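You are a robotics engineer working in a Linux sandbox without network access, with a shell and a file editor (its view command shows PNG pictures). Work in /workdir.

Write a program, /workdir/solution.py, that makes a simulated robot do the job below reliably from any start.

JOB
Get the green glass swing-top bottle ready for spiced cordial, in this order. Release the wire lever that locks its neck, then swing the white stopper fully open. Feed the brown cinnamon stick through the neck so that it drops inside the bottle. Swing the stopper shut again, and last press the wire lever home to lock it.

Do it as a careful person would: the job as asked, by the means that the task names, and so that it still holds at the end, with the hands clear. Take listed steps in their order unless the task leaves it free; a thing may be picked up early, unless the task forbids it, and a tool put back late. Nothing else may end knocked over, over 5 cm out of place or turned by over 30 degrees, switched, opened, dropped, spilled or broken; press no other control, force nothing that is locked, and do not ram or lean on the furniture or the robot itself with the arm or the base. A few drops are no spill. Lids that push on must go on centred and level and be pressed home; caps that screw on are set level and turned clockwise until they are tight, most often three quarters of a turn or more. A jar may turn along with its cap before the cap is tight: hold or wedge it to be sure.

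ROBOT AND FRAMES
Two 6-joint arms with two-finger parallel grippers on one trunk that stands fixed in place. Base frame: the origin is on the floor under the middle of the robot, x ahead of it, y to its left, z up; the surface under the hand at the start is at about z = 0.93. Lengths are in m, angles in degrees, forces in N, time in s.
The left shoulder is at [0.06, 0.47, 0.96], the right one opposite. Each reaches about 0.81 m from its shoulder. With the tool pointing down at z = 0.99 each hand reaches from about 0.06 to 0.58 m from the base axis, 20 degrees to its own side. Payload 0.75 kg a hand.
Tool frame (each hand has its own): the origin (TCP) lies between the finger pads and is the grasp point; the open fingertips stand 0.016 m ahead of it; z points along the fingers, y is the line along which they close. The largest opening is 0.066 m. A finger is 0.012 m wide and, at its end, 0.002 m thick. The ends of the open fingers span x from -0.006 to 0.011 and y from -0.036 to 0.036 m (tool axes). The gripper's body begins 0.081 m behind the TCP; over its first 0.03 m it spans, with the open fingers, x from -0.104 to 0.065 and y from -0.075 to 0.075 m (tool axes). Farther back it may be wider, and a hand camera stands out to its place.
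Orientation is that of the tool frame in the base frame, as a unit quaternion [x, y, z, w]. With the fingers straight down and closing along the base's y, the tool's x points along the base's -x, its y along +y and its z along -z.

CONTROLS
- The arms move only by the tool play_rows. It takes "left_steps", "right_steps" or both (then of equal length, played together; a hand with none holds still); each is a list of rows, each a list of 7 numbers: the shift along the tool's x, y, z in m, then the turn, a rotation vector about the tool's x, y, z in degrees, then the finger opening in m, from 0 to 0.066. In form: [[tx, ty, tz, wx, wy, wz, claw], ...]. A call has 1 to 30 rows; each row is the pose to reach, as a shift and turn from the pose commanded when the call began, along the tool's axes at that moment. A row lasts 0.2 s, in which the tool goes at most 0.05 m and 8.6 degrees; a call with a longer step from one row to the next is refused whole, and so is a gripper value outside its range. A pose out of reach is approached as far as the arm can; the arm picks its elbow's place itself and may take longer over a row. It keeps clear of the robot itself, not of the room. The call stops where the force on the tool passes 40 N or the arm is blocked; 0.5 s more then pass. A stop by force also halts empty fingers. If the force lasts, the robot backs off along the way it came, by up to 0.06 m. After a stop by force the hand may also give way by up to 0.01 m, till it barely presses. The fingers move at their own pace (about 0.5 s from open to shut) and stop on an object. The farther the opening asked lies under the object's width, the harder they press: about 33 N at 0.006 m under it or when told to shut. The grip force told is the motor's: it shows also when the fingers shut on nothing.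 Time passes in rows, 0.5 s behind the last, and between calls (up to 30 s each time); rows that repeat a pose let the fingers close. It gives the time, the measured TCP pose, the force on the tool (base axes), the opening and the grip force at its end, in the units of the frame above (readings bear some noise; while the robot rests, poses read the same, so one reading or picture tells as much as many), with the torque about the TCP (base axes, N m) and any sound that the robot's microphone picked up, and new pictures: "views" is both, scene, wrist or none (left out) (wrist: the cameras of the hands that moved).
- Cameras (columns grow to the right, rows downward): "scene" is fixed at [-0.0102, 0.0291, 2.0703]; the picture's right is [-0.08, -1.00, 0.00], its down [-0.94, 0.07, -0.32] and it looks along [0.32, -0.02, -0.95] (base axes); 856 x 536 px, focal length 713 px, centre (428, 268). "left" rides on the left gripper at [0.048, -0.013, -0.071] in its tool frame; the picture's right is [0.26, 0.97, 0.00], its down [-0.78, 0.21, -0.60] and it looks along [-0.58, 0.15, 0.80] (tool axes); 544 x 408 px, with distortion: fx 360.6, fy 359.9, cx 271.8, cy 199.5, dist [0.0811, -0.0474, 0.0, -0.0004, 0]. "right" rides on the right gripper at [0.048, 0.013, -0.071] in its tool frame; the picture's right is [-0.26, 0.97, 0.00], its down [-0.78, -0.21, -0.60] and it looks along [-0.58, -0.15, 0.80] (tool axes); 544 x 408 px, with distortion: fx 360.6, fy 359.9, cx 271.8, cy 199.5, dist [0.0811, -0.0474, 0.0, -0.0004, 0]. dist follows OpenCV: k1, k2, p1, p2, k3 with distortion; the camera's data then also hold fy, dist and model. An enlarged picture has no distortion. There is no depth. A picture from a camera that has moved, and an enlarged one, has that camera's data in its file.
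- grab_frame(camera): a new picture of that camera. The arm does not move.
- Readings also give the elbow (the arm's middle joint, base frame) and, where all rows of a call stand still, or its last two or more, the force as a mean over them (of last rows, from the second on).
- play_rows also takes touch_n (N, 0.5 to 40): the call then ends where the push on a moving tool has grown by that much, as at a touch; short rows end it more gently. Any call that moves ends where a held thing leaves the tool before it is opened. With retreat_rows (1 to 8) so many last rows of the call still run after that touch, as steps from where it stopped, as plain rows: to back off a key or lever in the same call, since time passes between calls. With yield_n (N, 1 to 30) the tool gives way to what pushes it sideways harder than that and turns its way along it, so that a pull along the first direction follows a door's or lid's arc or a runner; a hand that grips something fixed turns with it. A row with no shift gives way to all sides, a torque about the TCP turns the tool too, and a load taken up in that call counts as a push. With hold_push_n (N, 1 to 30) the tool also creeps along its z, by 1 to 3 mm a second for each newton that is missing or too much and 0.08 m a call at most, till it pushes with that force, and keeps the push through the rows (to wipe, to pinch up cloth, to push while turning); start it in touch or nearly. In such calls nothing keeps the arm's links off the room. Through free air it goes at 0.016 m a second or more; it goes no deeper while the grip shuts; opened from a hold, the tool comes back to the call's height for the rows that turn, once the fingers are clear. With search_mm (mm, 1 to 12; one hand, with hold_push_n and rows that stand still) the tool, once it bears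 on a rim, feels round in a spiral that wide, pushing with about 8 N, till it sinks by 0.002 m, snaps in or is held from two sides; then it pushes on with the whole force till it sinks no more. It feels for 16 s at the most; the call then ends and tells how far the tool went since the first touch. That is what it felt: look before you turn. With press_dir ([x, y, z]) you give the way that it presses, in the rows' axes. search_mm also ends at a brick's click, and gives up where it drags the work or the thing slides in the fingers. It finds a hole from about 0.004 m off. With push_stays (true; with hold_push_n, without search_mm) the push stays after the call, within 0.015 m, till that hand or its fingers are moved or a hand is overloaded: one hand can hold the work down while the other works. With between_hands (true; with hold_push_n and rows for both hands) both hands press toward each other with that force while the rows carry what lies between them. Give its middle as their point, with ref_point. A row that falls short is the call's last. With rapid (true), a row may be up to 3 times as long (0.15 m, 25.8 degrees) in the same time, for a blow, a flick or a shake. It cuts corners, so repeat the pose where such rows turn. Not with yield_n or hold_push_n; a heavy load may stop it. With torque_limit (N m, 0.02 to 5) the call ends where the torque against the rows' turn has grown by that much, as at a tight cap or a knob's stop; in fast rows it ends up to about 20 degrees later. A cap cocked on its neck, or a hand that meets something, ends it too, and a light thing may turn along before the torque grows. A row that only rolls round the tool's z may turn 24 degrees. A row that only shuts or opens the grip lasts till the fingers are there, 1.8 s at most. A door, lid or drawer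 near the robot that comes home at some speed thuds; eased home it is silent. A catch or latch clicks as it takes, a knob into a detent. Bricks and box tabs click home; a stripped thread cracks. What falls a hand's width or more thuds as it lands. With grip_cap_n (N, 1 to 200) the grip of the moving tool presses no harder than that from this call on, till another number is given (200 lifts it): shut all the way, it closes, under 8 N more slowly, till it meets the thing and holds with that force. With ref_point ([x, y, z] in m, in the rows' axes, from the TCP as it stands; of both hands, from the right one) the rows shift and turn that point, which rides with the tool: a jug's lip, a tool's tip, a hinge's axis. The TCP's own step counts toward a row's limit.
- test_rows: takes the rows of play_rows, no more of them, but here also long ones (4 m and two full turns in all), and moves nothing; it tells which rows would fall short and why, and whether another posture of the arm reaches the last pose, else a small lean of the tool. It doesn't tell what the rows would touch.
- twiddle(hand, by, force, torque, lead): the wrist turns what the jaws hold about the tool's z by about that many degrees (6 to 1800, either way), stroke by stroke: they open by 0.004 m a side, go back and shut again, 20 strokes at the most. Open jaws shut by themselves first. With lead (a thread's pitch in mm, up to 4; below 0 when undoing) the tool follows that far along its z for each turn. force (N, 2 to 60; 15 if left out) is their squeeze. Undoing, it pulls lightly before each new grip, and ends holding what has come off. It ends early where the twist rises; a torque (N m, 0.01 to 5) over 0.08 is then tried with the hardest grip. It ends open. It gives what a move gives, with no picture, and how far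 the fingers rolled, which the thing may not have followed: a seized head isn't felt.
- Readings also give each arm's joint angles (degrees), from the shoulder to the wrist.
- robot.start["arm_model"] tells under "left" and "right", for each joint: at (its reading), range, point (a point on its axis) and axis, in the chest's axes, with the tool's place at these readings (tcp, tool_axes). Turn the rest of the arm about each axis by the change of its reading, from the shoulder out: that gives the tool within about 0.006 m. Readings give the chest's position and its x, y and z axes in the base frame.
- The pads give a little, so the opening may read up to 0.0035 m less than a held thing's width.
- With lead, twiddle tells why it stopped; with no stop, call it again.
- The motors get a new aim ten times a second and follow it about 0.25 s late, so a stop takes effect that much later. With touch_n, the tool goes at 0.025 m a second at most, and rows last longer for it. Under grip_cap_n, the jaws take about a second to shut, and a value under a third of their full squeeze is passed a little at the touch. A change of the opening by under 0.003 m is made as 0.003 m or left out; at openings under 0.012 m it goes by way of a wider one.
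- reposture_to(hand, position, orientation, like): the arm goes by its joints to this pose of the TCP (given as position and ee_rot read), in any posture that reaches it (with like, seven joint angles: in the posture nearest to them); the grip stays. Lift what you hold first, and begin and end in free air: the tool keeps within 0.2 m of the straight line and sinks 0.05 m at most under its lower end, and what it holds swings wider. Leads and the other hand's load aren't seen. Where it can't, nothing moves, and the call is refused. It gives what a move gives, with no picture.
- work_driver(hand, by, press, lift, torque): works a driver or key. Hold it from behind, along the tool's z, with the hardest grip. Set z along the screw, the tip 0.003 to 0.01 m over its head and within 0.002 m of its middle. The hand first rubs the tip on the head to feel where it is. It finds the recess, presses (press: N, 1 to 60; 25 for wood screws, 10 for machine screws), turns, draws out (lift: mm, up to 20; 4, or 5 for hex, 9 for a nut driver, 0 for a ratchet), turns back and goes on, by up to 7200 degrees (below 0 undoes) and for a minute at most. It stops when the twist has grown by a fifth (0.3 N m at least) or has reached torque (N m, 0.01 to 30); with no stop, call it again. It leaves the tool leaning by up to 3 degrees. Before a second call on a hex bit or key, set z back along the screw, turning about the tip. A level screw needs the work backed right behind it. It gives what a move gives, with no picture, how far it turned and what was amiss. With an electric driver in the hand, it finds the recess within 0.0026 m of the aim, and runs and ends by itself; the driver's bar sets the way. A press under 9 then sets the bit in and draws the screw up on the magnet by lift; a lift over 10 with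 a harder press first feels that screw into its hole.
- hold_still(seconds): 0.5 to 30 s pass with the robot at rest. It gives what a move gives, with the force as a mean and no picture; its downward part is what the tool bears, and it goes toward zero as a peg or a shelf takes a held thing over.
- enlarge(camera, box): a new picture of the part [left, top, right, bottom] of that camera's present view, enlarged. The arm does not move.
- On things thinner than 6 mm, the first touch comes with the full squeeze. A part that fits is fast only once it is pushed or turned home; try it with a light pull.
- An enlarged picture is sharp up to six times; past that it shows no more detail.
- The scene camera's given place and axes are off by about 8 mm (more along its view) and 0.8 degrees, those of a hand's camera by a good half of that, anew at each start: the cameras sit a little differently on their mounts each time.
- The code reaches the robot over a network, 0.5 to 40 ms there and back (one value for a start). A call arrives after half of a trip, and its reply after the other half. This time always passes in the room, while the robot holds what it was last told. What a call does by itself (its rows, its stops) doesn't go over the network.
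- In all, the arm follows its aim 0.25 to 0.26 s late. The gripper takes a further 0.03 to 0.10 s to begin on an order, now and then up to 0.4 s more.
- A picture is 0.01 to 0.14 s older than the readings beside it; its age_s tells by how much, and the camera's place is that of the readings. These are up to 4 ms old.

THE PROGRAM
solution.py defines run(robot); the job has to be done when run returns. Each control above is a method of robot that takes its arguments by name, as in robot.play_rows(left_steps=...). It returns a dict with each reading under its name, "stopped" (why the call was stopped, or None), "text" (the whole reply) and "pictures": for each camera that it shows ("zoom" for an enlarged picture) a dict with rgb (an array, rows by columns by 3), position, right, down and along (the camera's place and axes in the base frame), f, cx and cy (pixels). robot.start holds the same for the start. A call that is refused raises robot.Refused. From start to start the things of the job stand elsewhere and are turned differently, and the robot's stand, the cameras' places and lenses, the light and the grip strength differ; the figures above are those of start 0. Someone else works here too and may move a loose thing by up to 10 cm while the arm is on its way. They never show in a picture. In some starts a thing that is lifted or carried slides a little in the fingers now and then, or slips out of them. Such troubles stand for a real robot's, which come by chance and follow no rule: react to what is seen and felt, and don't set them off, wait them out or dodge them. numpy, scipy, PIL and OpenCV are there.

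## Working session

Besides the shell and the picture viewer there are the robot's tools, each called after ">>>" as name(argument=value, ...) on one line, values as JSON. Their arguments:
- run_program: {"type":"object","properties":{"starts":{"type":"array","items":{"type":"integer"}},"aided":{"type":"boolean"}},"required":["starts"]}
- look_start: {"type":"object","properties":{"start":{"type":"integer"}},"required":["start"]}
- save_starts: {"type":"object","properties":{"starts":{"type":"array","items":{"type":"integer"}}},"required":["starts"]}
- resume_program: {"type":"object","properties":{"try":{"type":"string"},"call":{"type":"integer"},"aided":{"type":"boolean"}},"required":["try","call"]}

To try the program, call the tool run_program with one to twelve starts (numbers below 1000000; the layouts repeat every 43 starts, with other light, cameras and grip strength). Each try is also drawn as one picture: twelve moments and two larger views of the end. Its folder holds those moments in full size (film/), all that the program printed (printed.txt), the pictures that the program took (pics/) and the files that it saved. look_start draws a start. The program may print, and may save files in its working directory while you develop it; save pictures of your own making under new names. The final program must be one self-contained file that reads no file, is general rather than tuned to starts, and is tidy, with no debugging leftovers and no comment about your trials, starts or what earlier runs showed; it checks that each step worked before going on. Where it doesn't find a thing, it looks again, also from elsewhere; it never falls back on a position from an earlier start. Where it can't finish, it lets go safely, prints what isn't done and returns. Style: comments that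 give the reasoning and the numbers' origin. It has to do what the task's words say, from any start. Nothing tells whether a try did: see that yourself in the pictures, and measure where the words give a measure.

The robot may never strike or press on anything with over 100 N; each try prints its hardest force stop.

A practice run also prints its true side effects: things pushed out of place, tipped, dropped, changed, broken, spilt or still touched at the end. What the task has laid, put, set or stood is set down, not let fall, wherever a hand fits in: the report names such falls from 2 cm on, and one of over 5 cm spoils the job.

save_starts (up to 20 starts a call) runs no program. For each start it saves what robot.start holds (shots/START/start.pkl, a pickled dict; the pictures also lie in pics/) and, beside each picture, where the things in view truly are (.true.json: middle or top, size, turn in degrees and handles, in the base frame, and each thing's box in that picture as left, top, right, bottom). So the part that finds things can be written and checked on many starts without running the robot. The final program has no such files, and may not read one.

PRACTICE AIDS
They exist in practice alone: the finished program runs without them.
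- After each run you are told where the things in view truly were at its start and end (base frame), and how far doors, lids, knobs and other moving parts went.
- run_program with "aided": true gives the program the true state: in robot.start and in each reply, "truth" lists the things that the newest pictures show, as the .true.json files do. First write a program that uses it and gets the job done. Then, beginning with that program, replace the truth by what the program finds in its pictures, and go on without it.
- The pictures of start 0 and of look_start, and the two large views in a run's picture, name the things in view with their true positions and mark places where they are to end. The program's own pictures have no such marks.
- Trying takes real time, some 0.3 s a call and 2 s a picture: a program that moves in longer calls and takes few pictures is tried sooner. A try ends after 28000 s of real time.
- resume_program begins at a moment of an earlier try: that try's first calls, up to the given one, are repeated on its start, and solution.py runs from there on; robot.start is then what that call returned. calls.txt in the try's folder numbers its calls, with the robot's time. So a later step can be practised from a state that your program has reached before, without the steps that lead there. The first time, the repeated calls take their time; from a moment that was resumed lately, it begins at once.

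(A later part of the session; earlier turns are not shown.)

```bash
cd /workdir; cat src/2_*.py
```

```text
# ---------------------------------------------------------------- models

# The bottle, measured in enlarged pictures from several sides. Its origin is the middle of the seated
# gasket; x points to the lever's side and z up. Profiles are (radius, height).
MOUTH_Z = COUNTER_Z + 0.2065
GLASS_PROFILE = np.array([[14.0, -2.0], [13.2, -24.0], [33.6, -89.2], [33.6, -150.0]]) * MM
CAP_PROFILE = np.array([[11.9, 0.8], [11.1, 11.2], [10.3, 12.8], [8.4, 14.2], [3.0, 15.4]]) * MM
GASKET_RADIUS, GASKET_HALF, WIRE_HALF = 12.2 * MM, 0.7 * MM, 0.8 * MM
LEVER_WIRE = np.array([[1.0, 15.9, -17.3], [14.4, 15.1, -26.5], [27.0, 6.7, -40.9],
                       [27.0, -6.7, -40.9], [14.4, -15.1, -26.5], [1.0, -15.9, -17.3]]) * MM
BAIL_WIRE = np.array([[-12.0, 17.2, -17.2], [0.0, 16.8, 9.7], [0.0, -16.8, 9.7], [-12.0, -17.2, -17.2]]) * MM
LEVER_HINGE, STOPPER_HINGE = np.array([0.0, 0.0, -17.0]) * MM, np.array([-17.0, 0.0, -2.5]) * MM
HINGE_AXIS = np.array([0.0, -1.0, 0.0])
LEVER_OPEN, STOPPER_OPEN = 60.0, 130.0
# The stick is a bar with rounded edges; x runs along it and z is up as it lies.
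STICK_HALF, STICK_ROUNDING = np.array([35.0, 5.0, 4.0]) * MM, 2.4 * MM


def swung(points, hinge, angle):
    """Points of the lever or the stopper (bottle's axes) once it has opened by angle."""
    return (np.asarray(points) - hinge) @ turn(HINGE_AXIS, angle).T + hinge


def silhouette(points, eye, spacing):
    """The outline of a convex body's points as seen from eye, clockwise in the picture."""
    flat = unit(points - eye) @ circle(unit(points.mean(0) - eye), 4)[:2].T
    hull = points[cv2.convexHull(flat.astype(np.float32), returnPoints=False)[:, 0]]
    return along(np.vstack([hull, hull[:1]]), spacing)


class Thing:
    """A pose, the angles of its hinges, and how well it fitted a picture (0 to 1).

    A kind of thing gives features(view), an image of several channels, and outlines(view): for each of
    its parts the points that should show, the features wanted there, and the hinge they ride on."""

    hinges = ()
    # Under this much outline (about so many millimetres) a fit means little, and its score is marked down.
    least_outline = 120.0

    def __init__(self, origin, axes, angles=(0.0, 0.0)):
        self.origin, self.axes, self.angles = origin, axes, np.array(angles[:len(self.hinges)], float)
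        self.score = 0.0

    @property
    def facing(self):
        return heading(self.axes[:, 0])

    def at(self, point):
        return self.origin + np.asarray(point) @ self.axes.T

    def moved(self, shift=0.0, spin=np.eye(3), about=None):
        about = self.origin if about is None else about
        return type(self)(about + spin @ (self.origin - about) + shift, spin @ self.axes, self.angles)

    def in_picture(self, view, points, runs):
        """The points that show; at each the edge to expect, the way inward, and how much of it shows."""
        uv = view.project(self.at(points))
        keep = view.shows(uv)
        run = (view.project(self.at(points + runs * MM)) - uv)[keep] / view.scale(self.origin)
        length = np.linalg.norm(run, axis=1, keepdims=True) + 1e-6
        x, y = (run / length).T
        return points[keep], np.stack([y * y - x * x, -2 * x * y], 1), np.stack([-y, x], 1), np.minimum(length, 1)


class Stick(Thing):
    corners = np.stack(np.meshgrid(*[[-1, 1]] * 3), -1).reshape(-1, 3) * (STICK_HALF - STICK_ROUNDING)
    # How far a guess may be out: in its lean in the picture, and in its turns about its own axes.
    lean, turns = 5.0, (3.0, 2.0, 4.0)

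    def features(self, view):
        """Edges, and the way in which the picture gets redder (shadows have edges too, but no colour)."""
        red = np.maximum(redness(blur(view.rgb, 0.7)), 0)
        slope = np.stack(gradient(blur(red, 0.4 * view.scale(self.origin) + 0.5)), -1)
        slope /= np.linalg.norm(slope, axis=-1, keepdims=True) + 0.02 / view.scale(self.origin)
        return np.dstack([edges(blur(view.rgb, 0.7)), slope]) * view.clear[..., None]

    def outlines(self, view):
        eye = (view.position - self.origin) @ self.axes
        skin = np.vstack([c + STICK_ROUNDING * circle(unit(c - eye), 16) for c in self.corners])
        points, edge, inward, share = self.in_picture(view, *silhouette(skin, eye, MM))
        return [(points, np.hstack([edge, inward]) * share, None)]


class HeldStick(Stick):
    """Between the flat pads it is free only to swing about y, and it may be seen end on."""

    lean, turns, least_outline = 0.0, (1.0, 3.0, 0.4), 80.0


class Bottle(Thing):
    hinges = (LEVER_HINGE, STOPPER_HINGE)

    @property
    def lever(self):
        return self.angles[0]

    @property
    def stopper(self):
        return self.angles[1]

    def features(self, view):
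        """Edges, and what is redder than its surroundings."""
        rgb = blur(view.rgb, 0.7)
        red = np.clip((redness(rgb) - 0.15) / 0.3, 0, 1)
        return np.dstack([edges(rgb), red - blur(red, 3 * view.scale(self.origin))]) * view.clear[..., None]

    def outlines(self, view):
        eye = (view.position - self.origin) @ self.axes
        eye_on_cap = swung(eye, STOPPER_HINGE, -self.stopper)
        parts = []

        def add(points, runs, hinge, edge_weight, red_weight=0.0):
            points, edge, _, share = self.in_picture(view, points, runs)
            parts.append((points, np.hstack([edge * edge_weight * share, red_weight * share]), hinge))

        for (points, runs), hinge in ((glass_outline(eye, self.stopper > 60), None),
                                      (wire_outline(swung(LEVER_WIRE, LEVER_HINGE, self.lever), eye), 0),
                                      (wire_outline(swung(BAIL_WIRE, STOPPER_HINGE, self.stopper), eye), 1)):
            free = ~behind_cap(swung(points, STOPPER_HINGE, -self.stopper), eye_on_cap)
            add(points[free], runs[free], hinge, 1.0)
        # The white cap and the red of its gasket are the surest marks, so they weigh more.
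        for (points, runs), weights in zip(stopper_outlines(eye_on_cap), ((1.5, 0.0), (1.0, 0.0), (0.0, 1.5))):
            add(swung(points, STOPPER_HINGE, self.stopper), swung(runs, 0, self.stopper), 1, *weights)
        return [part for part in parts if len(part[0])]


def behind_cap(points, eye):
    """Which points the cap hides from eye (the cap's axes)."""
    path = points[:, None] + unit(eye - points)[:, None] * np.arange(0, 70, 2)[:, None] * MM
    inside = flat_distance(path, 0) < CAP_PROFILE[0, 0]
    return (inside & (path[..., 2] > -MM) & (path[..., 2] < CAP_PROFILE[-2, 1])).any(1)


def stopper_outlines(eye):
    """From eye (the cap's axes): the cap's silhouette above the gasket, the gasket's rims, and its red band."""
    out = circle(UP, 56)
    points, runs = silhouette(np.vstack([out * r + UP * z for r, z in CAP_PROFILE]), eye, 1.2 * MM)
    on_gasket = points + (eye - points) * (points[:, 2] / (points[:, 2] - eye[2]))[:, None]
    keep = (points[:, 2] > 2 * MM) & ((eye[2] > 0) | (flat_distance(on_gasket, 0) > GASKET_RADIUS + 0.5 * MM))
    rim, round_rim = out * GASKET_RADIUS, np.cross(UP, out)
    lower, upper, near = rim - UP * GASKET_HALF, rim + UP * GASKET_HALF, ((eye - rim) * out).sum(1) > 0
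    low, high = near | (eye[2] < 0), near | (~behind_cap(upper, eye) & (eye[2] > 0))
    red = np.where(near[:, None], rim, upper) - out * 0.3 * MM
    return ((points[keep], runs[keep]),
            (np.vstack([lower[low], upper[high]]), np.vstack([round_rim[low], round_rim[high]])),
            (red[high], round_rim[high]))


def glass_outline(eye, is_open):
    """The sides of neck, shoulder and body that have a silhouette from eye, and the lip of the open mouth."""
    out = circle(UP, 44 * is_open)
    lines = [(out * GLASS_PROFILE[0, 0] + UP * GLASS_PROFILE[0, 1], np.cross(UP, out))]
    for (r0, z0), (r1, z1) in zip(GLASS_PROFILE, GLASS_PROFILE[1:]):
        cosine = (r0 + (r1 - r0) * (eye[2] - z0) / (z1 - z0)) / flat_distance(eye, 0)
        for side in (-1, 1) if abs(cosine) < 0.9 else ():
            out = level(heading(eye) + side * np.degrees(np.arccos(cosine)))
            lines.append(along([out * r0 + UP * z0, out * r1 + UP * z1], 2 * MM))
    return tuple(np.vstack(v) for v in zip(*lines))


def wire_outline(corners, eye):
    """Both edges of a wire, where it is not seen end on."""
    points, runs = along(corners, 2 * MM)
    side = np.cross(runs, unit(points - eye))
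    keep = np.linalg.norm(side, axis=1) > 0.3
    side = unit(side[keep]) * WIRE_HALF
    return np.vstack([points[keep] + side, points[keep] - side]), np.vstack([runs[keep]] * 2)


# ---------------------------------------------------------------- fitting

def scores(view, field, thing, parts, origins, axes, swings):
    """How well the thing's outlines lie on the picture in each of many nearby poses."""
    total = np.zeros(len(origins))
    for points, wanted, hinge in parts:
        pivot = np.zeros(3) if hinge is None else thing.hinges[hinge]
        spin = axes if hinge is None else axes @ turn(HINGE_AXIS, swings[:, hinge])
        uv = view.project((origins + axes @ pivot)[:, None] + (points - pivot) @ spin.transpose(0, 2, 1))
        total += look_up(field, uv).reshape(len(origins), -1) @ wanted.ravel() if len(points) else 0.0
    return total


def refine(view, field, first, shifts, turns, swings=()):
    """Cross-entropy search for the best pose, on less and less blurred features.

    How far it may be from the first: shifts (three vectors), turns about its own axes, swings of its hinges."""
    rng, count = np.random.default_rng(0), 6 + len(swings)
    mean, cover, thing = np.zeros(count), np.eye(count), first

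    def poses(x):
        axes = first.axes @ Rotation.from_rotvec(x[:, 3:6] * turns, degrees=True).as_matrix()
        return first.origin + x[:, :3] @ shifts, axes, first.angles + x[:, 6:] * swings

    for width, rounds in ((0.8, 5), (0.4, 5), (0.2, 7)):
        blurred, parts = blur(field, max(width * view.scale(first.origin), 0.6)), thing.outlines(view)
        for _ in range(rounds):
            x = mean + rng.standard_normal((300, count)) @ np.linalg.cholesky(cover + 0.02 ** 2 * np.eye(count)).T
            origins, axes, angles = poses(x)
            score = scores(view, blurred, thing, parts, origins, axes, angles - thing.angles) - 0.5 * (x ** 2).sum(1)
            best = x[np.argsort(-score)[:30]]
            cover = 0.35 * cover + 0.65 * (best - mean).T @ (best - mean) / len(best)
            mean = best.mean(0)
        thing = type(first)(*(v[0] for v in poses(mean[None])))
    thing.score = rate(view, blurred, thing)
    return thing


def rate(view, field, thing):
    parts = thing.outlines(view)
    most = sum(np.linalg.norm(half, axis=1).sum() for _, wanted, _ in parts for half in np.hsplit(wanted, [2]))
    score = scores(view, field, thing, parts, thing.origin[None], thing.axes[None], np.zeros((1, 2)))[0]
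    return score / max(most, thing.least_outline)


def sight_shifts(view, point, across, deep):
    """Two shifts across the line of sight and one along it."""
    sight = unit(point - view.position)
    return np.vstack([circle(sight, 4)[:2] * across, sight * deep])


def scan(view, field, guess, reach, lean):
    """Slide the outlines over the picture at several distances and leans; gives the best few poses."""
    px, middle, sight = view.scale(guess.origin), view.project(guess.origin), guess.origin - view.position
    # At 1.3 pixels a millimetre, with a margin: the thing's origin may lie outside the picture.
    shrink, half, margin = min(1.0, 1.3 / px), 90, 40
    small = blur(cv2.resize(field, None, fx=shrink, fy=shrink, interpolation=cv2.INTER_AREA), 0.8)
    small = np.pad(small, [(margin, margin)] * 2 + [(0, 0)])
    at = (np.stack(np.indices(small.shape[:2])[::-1], -1) - margin + 0.5) / shrink - 0.5
    parts = guess.outlines(view.boundless())
    points, wanted = (np.vstack([part[k] for part in parts]) for k in (0, 1))
    near = np.linalg.norm(points, axis=1) < 65 * MM
    # Distances go in steps of 5 %, which move the farthest wire by about its own width.
    most = min(0.7 * reach / view.depth(guess.origin), 0.35)
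    tried, maps = [], []
    for stretch in np.linspace(-most, most, 2 * int(most / 0.05 + 0.8) + 1) if most > 0.03 else (0.0,):
        for roll in (-lean, 0, lean) if lean > 2.5 else (0,):
            tried.append(guess.moved(sight * stretch, turn(unit(sight), roll)))
            uv = np.round((view.project(tried[-1].at(points[near])) - middle) * shrink + half).astype(int).clip(0, 2 * half)
            stencil = np.zeros((2 * half + 1, 2 * half + 1, field.shape[2]), np.float32)
            np.add.at(stencil, (uv[:, 1], uv[:, 0]), wanted[near])
            maps.append(sum(cv2.filter2D(small[..., k], -1, stencil[..., k], borderType=cv2.BORDER_CONSTANT)
                            for k in range(field.shape[2])))
    score = np.where(np.linalg.norm(at - middle, axis=-1) < reach / MM * px, np.max(maps, 0), -np.inf)
    found, best = [], score.max()
    while len(found) < 3 and score.max() > max(0.75 * best, 0):
        k = np.unravel_index(score.argmax(), score.shape)
        pose = tried[np.argmax([m[k] for m in maps])]
        found.append(pose.moved(view.position + view.ray(at[k]) * view.depth(pose.origin) - pose.origin))
        found[-1].score = score[k]
        score[np.linalg.norm(at - at[k], axis=-1) < 3 * px] = -np.inf
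    return found


def best_fit(fits, guess):
    return max(fits, key=lambda thing: thing.score, default=guess.moved())


def fit_bottle(view, guess, reach, lean, swings, any_facing=False):
    """The best pose within reach (m) of the guess; with any_facing, however the bottle is turned."""
    field = guess.features(view)
    spread = sight_shifts(view, guess.origin, 1.2 * MM, min(0.4 * reach, 5 * MM)), (lean, lean, 3.0), swings
    # Shut, all but the wires is round, so the scan finds the place even where the facing is wrong.
    spins = range(0, 360, 30) if any_facing and guess.stopper > 30 else [0]
    poses = [pose for spin in spins for pose in scan(view, field, guess.moved(spin=turn(UP, spin)), reach, lean)]
    fits = [refine(view, field, pose, *spread) for pose in sorted(poses, key=lambda pose: -pose.score)[:4]]
    if any_facing and fits:
        bottle, blurred = best_fit(fits, guess), blur(field, 0.8 * view.scale(guess.origin))
        turned = [bottle.moved(spin=turn(bottle.axes[:, 2], angle)) for angle in range(0, 360, 5)]
        score = np.array([rate(view, blurred, pose) for pose in turned])
        score[(score < np.roll(score, 1)) | (score < np.roll(score, -1))] = -np.inf
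        fits += [refine(view, field, turned[k], *spread) for k in np.argsort(-score)[:4]]
    return best_fit(fits, guess)


def fit_stick(view, guess, reach):
    """The best pose of the stick within reach (m) of the guess."""
    field, shifts = guess.features(view), sight_shifts(view, guess.origin, 1.5 * MM, 6 * MM)
    poses = scan(view, field, guess, reach, guess.lean)
    return best_fit([refine(view, field, pose, shifts, guess.turns) for pose in poses], guess)
```

```bash
cd /workdir; cat src/3_*.py src/4_*.py
```

```text
# ---------------------------------------------------------------- searching the counter

# The counter as far as the hands get over it, as a grid, and the offsets within a patch of that grid.
PLAN_STEP = 2 * MM
PLAN = np.stack(np.meshgrid(np.arange(0.22, 0.80, PLAN_STEP), np.arange(-0.55, 0.42, PLAN_STEP), indexing="ij"), -1)
OFFSETS = (np.stack(np.indices((51, 51)), -1) - 25) * PLAN_STEP


def plan_view(view, z):
    """The picture laid flat on the level z, and where that level shows in it at all."""
    points = np.dstack([PLAN, np.full(PLAN.shape[:2], z)])
    uv = view.project(points)
    return look_up(blur(view.rgb, 0.6), uv), view.shows(uv) & ((points - view.position) @ view.axes[:, 2] > 0.03)


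def patch_mean(image, mask):
    return cv2.filter2D(image, -1, (mask / mask.sum()).astype(np.float32), borderType=cv2.BORDER_REPLICATE)


def peaks(score, count):
    """The grid's best places that have any merit, 3 cm apart at least."""
    score, found = score.copy(), []
    while len(found) < count and score.max() > 0:
        found.append(np.unravel_index(score.argmax(), score.shape))
        score[flat_distance(PLAN, PLAN[found[-1]]) < 0.03] = -np.inf
    return found


def bottle_candidates(view):
    """Places where an even white spot of the cap's size is lighter than what lies round it."""
    rgb, seen = plan_view(view, MOUTH_Z + 10 * MM)
    white = np.log(rgb.min(2) + 20)
    radius, angle = flat_distance(OFFSETS, 0), np.arctan2(OFFSETS[..., 1], OFFSETS[..., 0])
    sectors = [np.cos(angle - a) > 0.75 for a in np.arange(6) * np.pi / 3]
    inner = np.sort([patch_mean(white, s & (radius < 9 * MM)) for s in sectors], 0)
    outer = np.sort([patch_mean(white, s & (radius > 15 * MM) & (radius < 21 * MM)) for s in sectors], 0)
    # The hands, the floor and the clutter have white spots too, but not with bare wood all round them.
    wood = patch_mean(np.clip(redness(rgb) / 0.08, 0, 1), (radius > 35 * MM) & (radius < 50 * MM))
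    score = (inner[0] - outer[3:].mean(0)) * (0.2 + wood)
    return [np.r_[PLAN[k], MOUTH_Z] for k in peaks(np.where(seen, score, 0), 6)]


def stick_candidates(view):
    """Places and headings where a bar of the stick's size is redder than both its sides and its ends."""
    rgb, seen = plan_view(view, COUNTER_Z + STICK_HALF[2])
    red, headings, maps = redness(rgb), np.arange(0, 180, 7.5), []
    for azimuth in headings:
        u, v = OFFSETS @ level(azimuth)[:2] / MM, OFFSETS @ level(azimuth + 90)[:2] / MM
        bar = np.min([patch_mean(red, (abs(v) < 3.5) & (abs(u - mid) < 11)) for mid in (-21, 0, 21)], 0)
        sides = np.sort([patch_mean(red, (abs(v - mid) < 2.5) & (abs(u) < 33)) for mid in (-12, 12)], 0)
        ends = np.max([patch_mean(red, (abs(v) < 4) & (abs(u - mid) < 3)) for mid in (-44, 44)], 0)
        # Both sides are the same wood, unlike those of a reddish edge in the clutter.
        maps.append((bar - np.maximum(sides[1], (sides[1] + ends) / 2)) * np.clip(sides[0] / 0.1, 0.3, 1))
    best = headings[np.argmax(maps, 0)]
    return [Stick(np.r_[PLAN[k], COUNTER_Z + STICK_HALF[2]], turn(UP, best[k]))
            for k in peaks(np.where(seen, np.max(maps, 0), 0), 4)]


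# ---------------------------------------------------------------- arms

# Degrees by which each joint, shoulder to wrist, trails its command through friction and hangs
# below it through weight (measured by reversing each joint). SAG is only the first guess.
FRICTION = np.array([0.1, 0.75, 0.0, 0.33, 0.12, 0.15, 0.1])
SAG = np.array([0.0, 0.5, 0.0, 0.1, 0.0, -0.2, 0.0])
# Upper arm and forearm span 0.606 m. Near that, joint friction reads as over 40 N and stops a call.
EASY_REACH, FULL_REACH = 0.56, 0.59
WRIST_DOWN, WRIST_UP = 1, -1


def between(pose, other, step, swing):
    """Evenly spaced poses after pose up to other, at most step (m) and swing (degrees) apart."""
    (p0, R0), (p1, R1) = pose, other
    spin = Rotation.from_matrix(R0.T @ R1).as_rotvec(degrees=True)
    count = int(np.ceil(max(np.linalg.norm(p1 - p0) / step, np.linalg.norm(spin) / swing, 1e-6)))
    return [(p0 + (p1 - p0) * t, R0 @ turn(spin, t)) for t in np.arange(1, count + 1) / count]


class Arm:
    """One arm's kinematics, and moves that make up for its soft joints. A pose is (position, axes)."""

    def __init__(self, robot, name):
        self.robot, self.name = robot, name
        self.inward = 1 if name == "right" else -1
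        model, chest = robot.start["arm_model"][name], np.array(robot.start["chest position"])
        self.at, self.limits = np.array(model["at"]), np.array(model["range"])
        self.pivots, self.spindles = chest + model["point"], np.array(model["axis"])
        self.tcp = chest + model["tcp"]
        self.tcp_axes = Rotation.from_matrix(np.transpose(model["tool_axes"])).as_matrix()
        self.shoulder, elbow, wrist = self.pivots[[1, 3, 5]]
        self.upper, self.fore, self.tool_length = elbow - self.shoulder, wrist - elbow, np.linalg.norm(self.tcp - wrist)
        self.sag, self.way, self.sounds = SAG, np.zeros(7), []
        self.read(robot.start)
        self.home = self.goal = self.q
        self.aim, self.aim_gap = (self.p, self.R), FULL_GAP

    def read(self, reply):
        self.p = np.array(reply[self.name + "_position"])
        self.R = Rotation.from_quat(reply[self.name + "_ee_rot"]).as_matrix()
        self.gap = reply[self.name + "_finger_gap"]
        # The joints are told to 0.1 degrees only; the pose pins them down more finely.
        self.q = self.solve((self.p, self.R), np.array(reply[self.name + "_joint angles"]))
        self.sounds.append(str(reply.get("heard", "")))

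    def stretch(self, pose):
        """From the shoulder to the wrist."""
        return pose[0] - pose[1][:, 2] * self.tool_length - self.shoulder

    def posture(self, pose, bend, reach=EASY_REACH):
        """Elbow-up joint angles for a pose with the wrist bent that way, or None if it is not well in reach."""
        a, b, wrist = np.linalg.norm(self.upper), np.linalg.norm(self.fore), self.stretch(pose)
        d = np.linalg.norm(wrist)
        if not 0.15 < d < reach:
            return None
        upper = rise(wrist) + np.degrees(np.arccos((a * a + d * d - b * b) / (2 * a * d)))
        fore = rise(wrist) - np.degrees(np.arccos((b * b + d * d - a * a) / (2 * b * d)))
        hand = (turn(UP, heading(wrist)) @ turn([0, -1, 0], fore)).T @ pose[1] @ turn([0, -1, 0], 90)
        twist, roll = np.degrees([np.arctan2(bend * hand[1, 0], -bend * hand[2, 0]),
                                  np.arctan2(bend * hand[0, 1], bend * hand[0, 2])])
        upper_at, fore_at = (np.degrees(np.arctan2(v[2], v[0])) for v in (self.upper, self.fore))
        q = np.array([self.inward * heading(wrist), self.at[1] + upper_at - upper, 0.0,
                      self.at[3] + upper - fore - upper_at + fore_at, self.inward * twist,
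                      bend * np.degrees(np.arccos(np.clip(hand[0, 0], -1, 1))), self.inward * roll])
        return q if self.allows(q, 8.0 if reach == EASY_REACH else 1.0) else None

    def allows(self, q, margin):
        """Whether every joint keeps that far from its stops (the third one is fixed)."""
        return bool(np.delete((q > self.limits[:, 0] + margin) & (q < self.limits[:, 1] - margin), 2).all())

    def chain(self, q):
        """The tool's pose at these joint angles, and its Jacobian (m and degrees, per degree)."""
        R, shift, pivots, spindles = np.eye(3), np.zeros(3), [], []
        for pivot, spindle, change in zip(self.pivots, self.spindles, q - self.at):
            pivots.append(R @ pivot + shift)
            spindles.append(R @ spindle)
            R = R @ turn(spindle, change)
            shift = pivots[-1] - R @ pivot
        p = R @ self.tcp + shift
        return (p, R @ self.tcp_axes), np.vstack([np.radians(np.cross(spindles, p - pivots)).T, np.transpose(spindles)])

    def pose_at(self, q):
        return self.chain(q)[0]

    def solve(self, pose, q):
        """The joint angles for a pose that lie next to q, by Newton steps (3 mm count as a degree)."""
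        weight = np.repeat([300.0, 1.0], 3)
        for _ in range(12):
            (p, R), jacobian = self.chain(q)
            miss = np.r_[pose[0] - p, Rotation.from_matrix(pose[1] @ R.T).as_rotvec(degrees=True)]
            step = np.linalg.lstsq(jacobian * weight[:, None], miss * weight, rcond=1e-3)[0]
            q = q + step * min(1.0, 20.0 / (np.abs(step).max() + 1e-9))
            if np.abs(step).max() < 0.01:
                break
        return q

    def play(self, poses, gap, **options):
        """Command these poses, in rows and calls no longer than the robot takes."""
        poses = [pose for a, b in zip([self.aim] + poses, poses) for pose in between(a, b, 0.045, 8.0)]
        for first in range(0, len(poses), 30):
            (p0, R0), part = self.aim, poses[first:first + 30]
            rows = [[*R0.T @ (p - p0), *Rotation.from_matrix(R0.T @ R).as_rotvec(degrees=True), gap] for p, R in part]
            reply = self.robot.play_rows(**{self.name + "_steps": np.array(rows).tolist()}, **options)
            self.read(reply)
            self.aim, self.aim_gap = part[-1], gap
            if reply["stopped"]:
                self.aim, self.goal = self.pose_at(self.q - self.sag + self.way * FRICTION), self.q
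                raise Trouble(f"the {self.name} arm was stopped: {reply['stopped']}")

    def follow(self, waypoints, step=0.025, swing=5.0, gap=None, free=True):
        """Go through these poses, each joint commanded ahead by its friction and above its sag.

        A free move starts where the arm is and learns the sag from where it ends. A move in
        contact goes on from the last goal, so that its push builds up, and learns nothing."""
        q = turning_point = self.q if free else self.goal
        way, commands = self.way, []
        for a, b in zip([self.pose_at(q)] + waypoints, waypoints):
            for pose in between(a, b, step, swing):
                q = self.solve(pose, q)
                if np.linalg.norm(self.stretch(pose)) > FULL_REACH + 0.01 or not self.allows(q, 0.5):
                    raise Trouble(f"the {self.name} arm cannot reach that far")
                moved = np.abs(q - turning_point) > 0.05
                way, turning_point = np.where(moved, np.sign(q - turning_point), way), np.where(moved, q, turning_point)
                commands.append(self.pose_at(q - self.sag + way * FRICTION))
        self.goal, self.way = q, way
        self.play(commands + commands[-1:], self.aim_gap if gap is None else gap)
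        if free:
            self.sag = self.sag + 0.8 * np.clip(self.q - self.goal, -1, 1)

    def move(self, pose, **options):
        self.follow([pose], **options)

    def settle(self, pose, within=1.2 * MM, **options):
        """Move, then correct until the readings are on the pose."""
        for _ in range(4):
            self.move(pose, **options)
            if np.linalg.norm(pose[0] - self.p) < within:
                break

    def shift(self, by, **options):
        self.move((self.p + by, self.pose_at(self.goal)[1]), **options)

    def lower(self, limit):
        """Go down by that much at most; gives whether the tool stalled on something, which it then presses.

        Friction swamps the force reading, but the joints tell: they lag up to 6 mm by themselves
        and about 5 mm more for each 3 N."""
        p, R = self.pose_at(self.goal)
        for depth in np.arange(10 * MM, limit + 5 * MM, 5 * MM).clip(0, limit):
            before = self.p[2]
            self.move((p - UP * depth, R), step=4 * MM, free=False)
            if self.p[2] - (p[2] - depth) > 8 * MM and before - self.p[2] < 2 * MM:
                return True
        return False

    def land(self, limit):
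        if not self.lower(limit):
            raise Trouble("the counter was not felt")

    def rest(self):
        """Command the arm to where it is: under a command that leads, the joints would slowly creep."""
        self.goal, self.way = self.q, np.zeros(7)
        self.play([self.pose_at(self.q - self.sag)] * 2, self.aim_gap)

    def set_gap(self, gap, **options):
        self.play([self.aim] * 3, gap, **options)

    def glide(self, q, **options):
        """Go by the joints, 3.5 degrees a row at the arm and 7 at the wrist."""
        count = int(np.max(np.abs(q - self.q) / np.repeat([3.5, 7.0], [4, 3]))) + 1
        self.follow([self.pose_at(self.q + (q - self.q) * t) for t in np.arange(1, count + 1) / count], 0.04, 8.0, **options)

    def tucked(self, bend):
        """A posture drawn back over the counter's edge, clear of the wall cupboard and the things below it."""
        wrist = self.shoulder + level(20 * self.inward) * 0.25 + UP * 0.29
        R = tool_axes(20 * self.inward, 90) if bend == WRIST_DOWN else tool_axes(60 * self.inward, 0)
        return self.posture((wrist + R[:, 2] * self.tool_length, R), bend)

    def tuck(self, bend):
        self.glide(self.tucked(np.sign(self.q[5])))
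        if self.q[5] * bend < 0:
            self.turn_wrist_over(bend)

    def turn_wrist_over(self, bend):
        """Rows cannot take the wrist through straight, so the arm goes from tuck to tuck by its joints."""
        self.goal, self.sag, self.aim = self.tucked(bend), SAG, self.pose_at(self.tucked(bend) - SAG)
        reply = self.robot.reposture_to(hand=self.name, position=self.aim[0].tolist(), like=self.goal.tolist(),
                                        orientation=Rotation.from_matrix(self.aim[1]).as_quat().tolist())
        self.read(reply)
        if reply["stopped"] or self.q[5] * bend < 0:
            raise Trouble(f"the {self.name} wrist did not turn over")

    def travel(self, pose, bend):
        q = self.posture(pose, bend, FULL_REACH)
        if q is None:
            raise Trouble(f"the {self.name} arm cannot reach that far")
        self.tuck(bend)
        self.glide(q)
        self.settle(pose, 3 * MM)

    def go_home(self):
        if np.abs(self.q - self.home).max() > 5:
            self.tuck(WRIST_DOWN)
            self.glide(self.home)


class Hand(Arm):
    """An arm with its camera.

    The readings are off by some millimetres and degrees, differently for each arm and posture. So each
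    hand keeps its own idea of where the bottle is, and of how its tool droops from the reading."""

    def __init__(self, robot, name):
        super().__init__(robot, name)
        self.droop, self.bottle = np.eye(3), None
        self.lens, self.mount = robot.start["pictures"][name], nominal_mount(self.inward)
        self.calibrated = False
        self.calibrate(self.lens)

    @property
    def axes(self):
        return self.droop @ self.R

    def point(self, on):
        return self.p + np.asarray(on) @ self.axes.T

    def pose_for(self, point, R, on=TIP):
        """The reading at which the tool's point `on` is at point, with the tool's true axes R."""
        return point - R @ on, self.droop.T @ R

    def calibrate(self, pic):
        mount, share = fit_mount(pic, self.inward)
        if share > 0.7:
            self.mount, self.calibrated = mount, True

    def grab(self):
        return self.robot.grab_frame(camera=self.name)["pictures"][self.name]

    def view_of(self, pic):
        view = View(pic, self.point(self.mount[0]), self.axes @ self.mount[1])
        for side in (-1, 1):
            view.hide(self.point((FINGER_BODY + [0, self.gap / 2, 0]) * [1, side, 1]))
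        return view

    def look(self, point, half):
        return self.view_of(enlarge(self.robot, self.name, self.view_of(self.lens), point, half))

    def tuck(self, bend):
        super().tuck(bend)
        if not self.calibrated and self.gap > FULL_GAP - MM:
            self.calibrate(self.grab())

    def turn_wrist_over(self, bend):
        super().turn_wrist_over(bend)
        self.droop = np.eye(3)
```

```bash
cd /workdir; cat src/5_*.py
```

```text
# ---------------------------------------------------------------- where the hands go

# The body (68 mm) is wider than the jaws, so the bottle is held by its shoulder, below the lever.
HOLD_DEPTH, HOLD_POINT, HOLD_GAP = 65 * MM, np.array([2.8, 0.0, 4.0]) * MM, 53 * MM
# Headings of the fingers, counted from the lever's side. The two hands come from opposite sides: the
# stopper is taken along its hinge; the lever and the mouth from a little more in front, clear of the glass.
HOLD_SIDE, STOPPER_SIDE, LEVER_SIDE = -45.0, 90.0, 125.0
# The lever is worked with one corner of the lower finger, jaws open so that the camera sees past them.
FINGER_CORNER = np.array([-2.2, 33.0, 16.0]) * MM
# Its way (x, z in the bottle's axes): in between the glass and the lever's bar, then up just inside the
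# bar's arc, and on a little past the open stop to make up for the arm's softness.
LEVER_LIFT = np.array([[22.8, -47], [23.5, -41], [26, -36], [28, -28], [29, -18], [29, 2]]) * MM
# The stick is pinched this far from the end that goes in first, so that the camera sees the mouth as it enters.
PINCH, STICK_OUT = np.array([2.8, 0.0, 13.0]) * MM, 25 * MM
# Where both arms reach the bottle well, and all the places to choose from if the stick lies too near.
BEST_PLACE = np.array([0.42, 0.04, MOUTH_Z])
PLACES = [np.array([x, y, MOUTH_Z]) for x in np.arange(0.38, 0.53, 0.02) for y in np.arange(-0.08, 0.17, 0.02)]
# A way to get at the stick; led is the stick (or where one would lie between the fingers) with its leading end ahead.
Pick = collections.namedtuple("Pick", "cost led tilt lean how")


def hold_pose(hand, origin, azimuth, back=0.0):
    """Level fingers round the bottle's shoulder, or drawn back and a little up from there."""
    R = tool_axes(azimuth, 0)
    return hand.pose_for(origin - UP * (HOLD_DEPTH - 0.2 * back) - R[:, 2] * back, R, HOLD_POINT)


def hold_range(hand, origin):
    """The least and greatest heading in which the hand can hold a bottle there, keeping to its own side."""
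    for reach in (EASY_REACH, FULL_REACH - 0.005):
        headings = [a for a in np.arange(-20.0, 101.0, 2.5) * hand.inward
                    if all(hand.posture(hold_pose(hand, origin, a, back), WRIST_UP, reach) is not None for back in (0, 0.07))]
        if headings:
            return np.array([min(headings), max(headings)])
    return None


def hold_standoff(hand, origin):
    """From where to come at a bottle: straight from the shoulder if it can be, and from far enough
    to clear it even if it has been moved by 10 cm."""
    straight = heading(origin - hand.shoulder)
    for back, swivel in itertools.product((0.16, 0.12, 0.08), (0, 10, 20, 30, 40)):
        pose = hold_pose(hand, origin, straight - swivel * hand.inward, back)
        q = hand.posture(pose, WRIST_UP, FULL_REACH)
        if q is not None and q[5] < -10:
            return pose
    raise Trouble("the bottle is out of reach")


def lever_pose(hand, bottle, x, z, back=0.0):
    R = bottle.axes @ tool_axes(LEVER_SIDE, 0, -90)
    return hand.pose_for(bottle.at([x, -2 * MM, z]) - R[:, 2] * back, R, FINGER_CORNER)


def press_pose(hand, bottle, angle, down=0.0, back=0.0):
    """The finger's underside on the lever's bar: its corner 5 mm inside it, its top face 8 mm above."""
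    x, _, z = swung(LEVER_WIRE[2], LEVER_HINGE, angle)
    return lever_pose(hand, bottle, x - 5 * MM, z + 8 * MM - down, back)


def stopper_pose(hand, bottle, angle, back=0.0):
    """The fingertips on the cap's front and back, between the legs of its bail and 6 mm past its middle."""
    R = bottle.axes @ turn(HINGE_AXIS, angle) @ tool_axes(STOPPER_SIDE, 0)
    return hand.pose_for(bottle.at(swung([0, 6 * MM - back, 8 * MM], STOPPER_HINGE, angle)), R)


def pick_pose(hand, stick, tilt, lean, back=0.0):
    """The fingertips on the counter astride the stick, the camera on the side of its leading end.

    The hand tilts along the stick and leans across it; drawn back, it shifts to keep all of it in view."""
    ahead = level(stick.facing)
    R = turn(ahead, lean) @ tool_axes(stick.facing + 180, 90 + tilt)
    spot = stick.origin + ahead * (STICK_HALF[0] - STICK_OUT) - UP * STICK_HALF[2]
    return hand.pose_for(spot - R[:, 2] * back + R[:, 0] * 0.4 * back, R)


def as_picked(tilt):
    """The stick in the tool's axes, as pick_pose means to get it."""
    axes = tool_axes(180, 90 + tilt).T
    return HeldStick(PINCH - axes[:, 0] * (STICK_HALF[0] - STICK_OUT), axes)


def stick_out(held):
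    return float((held.origin - PINCH) @ held.axes[:, 0] + STICK_HALF[0])


def feed_pose(hand, bottle, held, side, height, back=0.0, aside=0.0):
    """The held stick upright on the neck's axis with the pinch at that height, or back and aside from there."""
    R = tool_axes(side, 0)
    R = bottle.axes @ onto(R @ held.axes[:, 0], -UP) @ R
    pinch = held.at([STICK_HALF[0] - stick_out(held), 0, 0])
    return hand.pose_for(bottle.at(UP * height) - R[:, 2] * back - R[:, 1] * aside, R, pinch)


def feed_side(hand, bottle, held):
    """The side from which the hand gets over the mouth without its wrist going straight; None if none."""
    for side in np.arange(LEVER_SIDE, 80, -10):
        postures = [hand.posture(feed_pose(hand, bottle, held, side, 0.035, back), WRIST_DOWN, reach)
                    for back, reach in ((0.0, FULL_REACH - 0.01), (0.16, EASY_REACH))]
        if all(q is not None and q[5] > 20 for q in postures):
            return side
    return None


def work_facing(left, right, place):
    """How to turn a bottle at that place for the work; None if the arms can't do it all there.

    The right arm is best off with its fingers turned some 50 degrees inward at the lever, less when stretched."""
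    for inward in (50, 45, 40, 35, 30):
        facing = heading(place - right.shoulder) + inward - LEVER_SIDE
        bottle = Bottle(place, turn(UP, facing))
        poses = [press_pose(right, bottle, 70), stopper_pose(right, bottle, 0), stopper_pose(right, bottle, 135)]
        if (all(right.posture(pose, WRIST_UP) is not None for pose in poses)
                and left.posture(hold_pose(left, place, facing + HOLD_SIDE), WRIST_UP) is not None):
            return facing
    return None


# The fingers and the gripper's body as boxes in the tool's axes, from the robot's description, drawn
# out to cover the way down to the stick.
HAND_BOXES = np.array([[[-0.02, -0.05, -0.08], [0.05, 0.05, 0.016]], [[-0.104, -0.075, -0.3], [0.095, 0.075, -0.08]]])


def clearance(right, pose, bottle):
    """How far the right hand and forearm at pose keep from the bottle and the left hand that holds it."""
    # Balls: up the bottle, round its lever and open stopper, and along the left hand.
    back = -level(bottle.facing + HOLD_SIDE)
    centres = [bottle.origin - UP * z for z in (0.0, 0.06, 0.12, 0.18)]
    centres += [bottle.origin - UP * HOLD_DEPTH + back * d for d in (0.05, 0.12, 0.2)]
    radii = np.array([0.05, 0.045, 0.04, 0.04, 0.06, 0.095, 0.09])
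    local = ((centres - pose[0]) @ pose[1])[:, None]
    to_hand = np.linalg.norm(local - np.clip(local, HAND_BOXES[:, 0], HAND_BOXES[:, 1]), axis=-1).min(1) - radii
    # The arm swings in from the right, so the bottle has to be to the left of it or beyond its wrist.
    wrist = right.stretch(pose)
    beyond, beside, _ = (bottle.origin - right.shoulder - wrist) @ turn(UP, heading(wrist))
    return min(to_hand.min(), max(beyond, beside) - 0.1)


def reaches_down(right, led, tilt, lean, reach):
    """The posture for that pick, if the arm has room to come down to it and keeps its wrist bent."""
    q, above = (right.posture(pick_pose(right, led, tilt, lean, back), WRIST_DOWN, most)
                for back, most in ((0.0, reach), (0.07, FULL_REACH)))
    return q if q is not None and above is not None and q[5] > 20 else None


def pick_choices(right, stick):
    """The ways to take the stick for feeding, best first. Leaning more, the upper finger would miss it."""
    choices = []
    for led in (stick, stick.moved(spin=turn(UP, 180))):
        for tilt, lean in itertools.product(range(-12, 19, 6), range(-12, 13, 6)):
            q = reaches_down(right, led, tilt, lean, EASY_REACH)
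            if q is not None:
                # Upright is best; the wrist should also end up near the roll in which it will feed (-100).
                choices.append(Pick((tilt / 12) ** 2 + (lean / 9) ** 2 + ((q[6] + 60) / 150) ** 2, led, tilt, lean, "lift"))
    return sorted(choices, key=lambda pick: pick.cost)


def fetch_choices(right, stick):
    """The ways to draw a far stick nearer, best first: pinched, or raked by open fingers set down behind it.

    Tilted by more than 45 degrees, the camera would meet the counter."""
    choices = []
    for spin in (0, 90, 180, 270):
        led, how = stick.moved(spin=turn(UP, spin)), "rake" if spin % 180 else "drag"
        if how == "rake":
            led = led.moved(-led.axes[:, 0] * (STICK_HALF[0] - STICK_OUT + 0.025))
        if abs(wrap(led.facing - heading(right.shoulder - stick.origin))) < 55:
            for tilt, lean in itertools.product(range(-45, 1, 5), (0,) if how == "rake" else (-12, 0, 12)):
                for strain, reach in enumerate((EASY_REACH, EASY_REACH + 0.015, FULL_REACH)):
                    if reaches_down(right, led, tilt, lean, reach) is not None:
                        choices.append(Pick(4 * strain + (tilt / 25) ** 2 + (lean / 9) ** 2, led, tilt, lean, how))
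    return sorted(choices, key=lambda pick: pick.cost)


def stick_choices(right, stick):
    return pick_choices(right, stick) or fetch_choices(right, stick)


def best_pick(right, choices, bottle, margin):
    return next((pick for pick in choices if clearance(right, pick_pose(right, *pick[1:4]), bottle) > margin
                 and (pick.how != "lift" or feed_side(right, bottle, as_picked(pick.tilt)) is not None)), None)


def work_stand(left, right, stick):
    """Where and how the bottle should stand for the work, leaving room to pick up the stick."""
    choices = stick_choices(right, stick)
    for margin in (0.05, 0.03):
        least, stand = np.inf, None
        for place in sorted(PLACES, key=lambda p: flat_distance(p, BEST_PLACE)):
            cost = flat_distance(place, BEST_PLACE) / 0.04
            facing = work_facing(left, right, place) if cost < least else None
            if facing is not None:
                bottle = Bottle(place, turn(UP, facing))
                pick = best_pick(right, choices, bottle, margin)
                if pick is not None and cost + pick.cost < least:
                    least, stand = cost + pick.cost, bottle
        if stand is not None:
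            return stand
    raise Trouble("the stick lies where the right hand cannot get at it")
```

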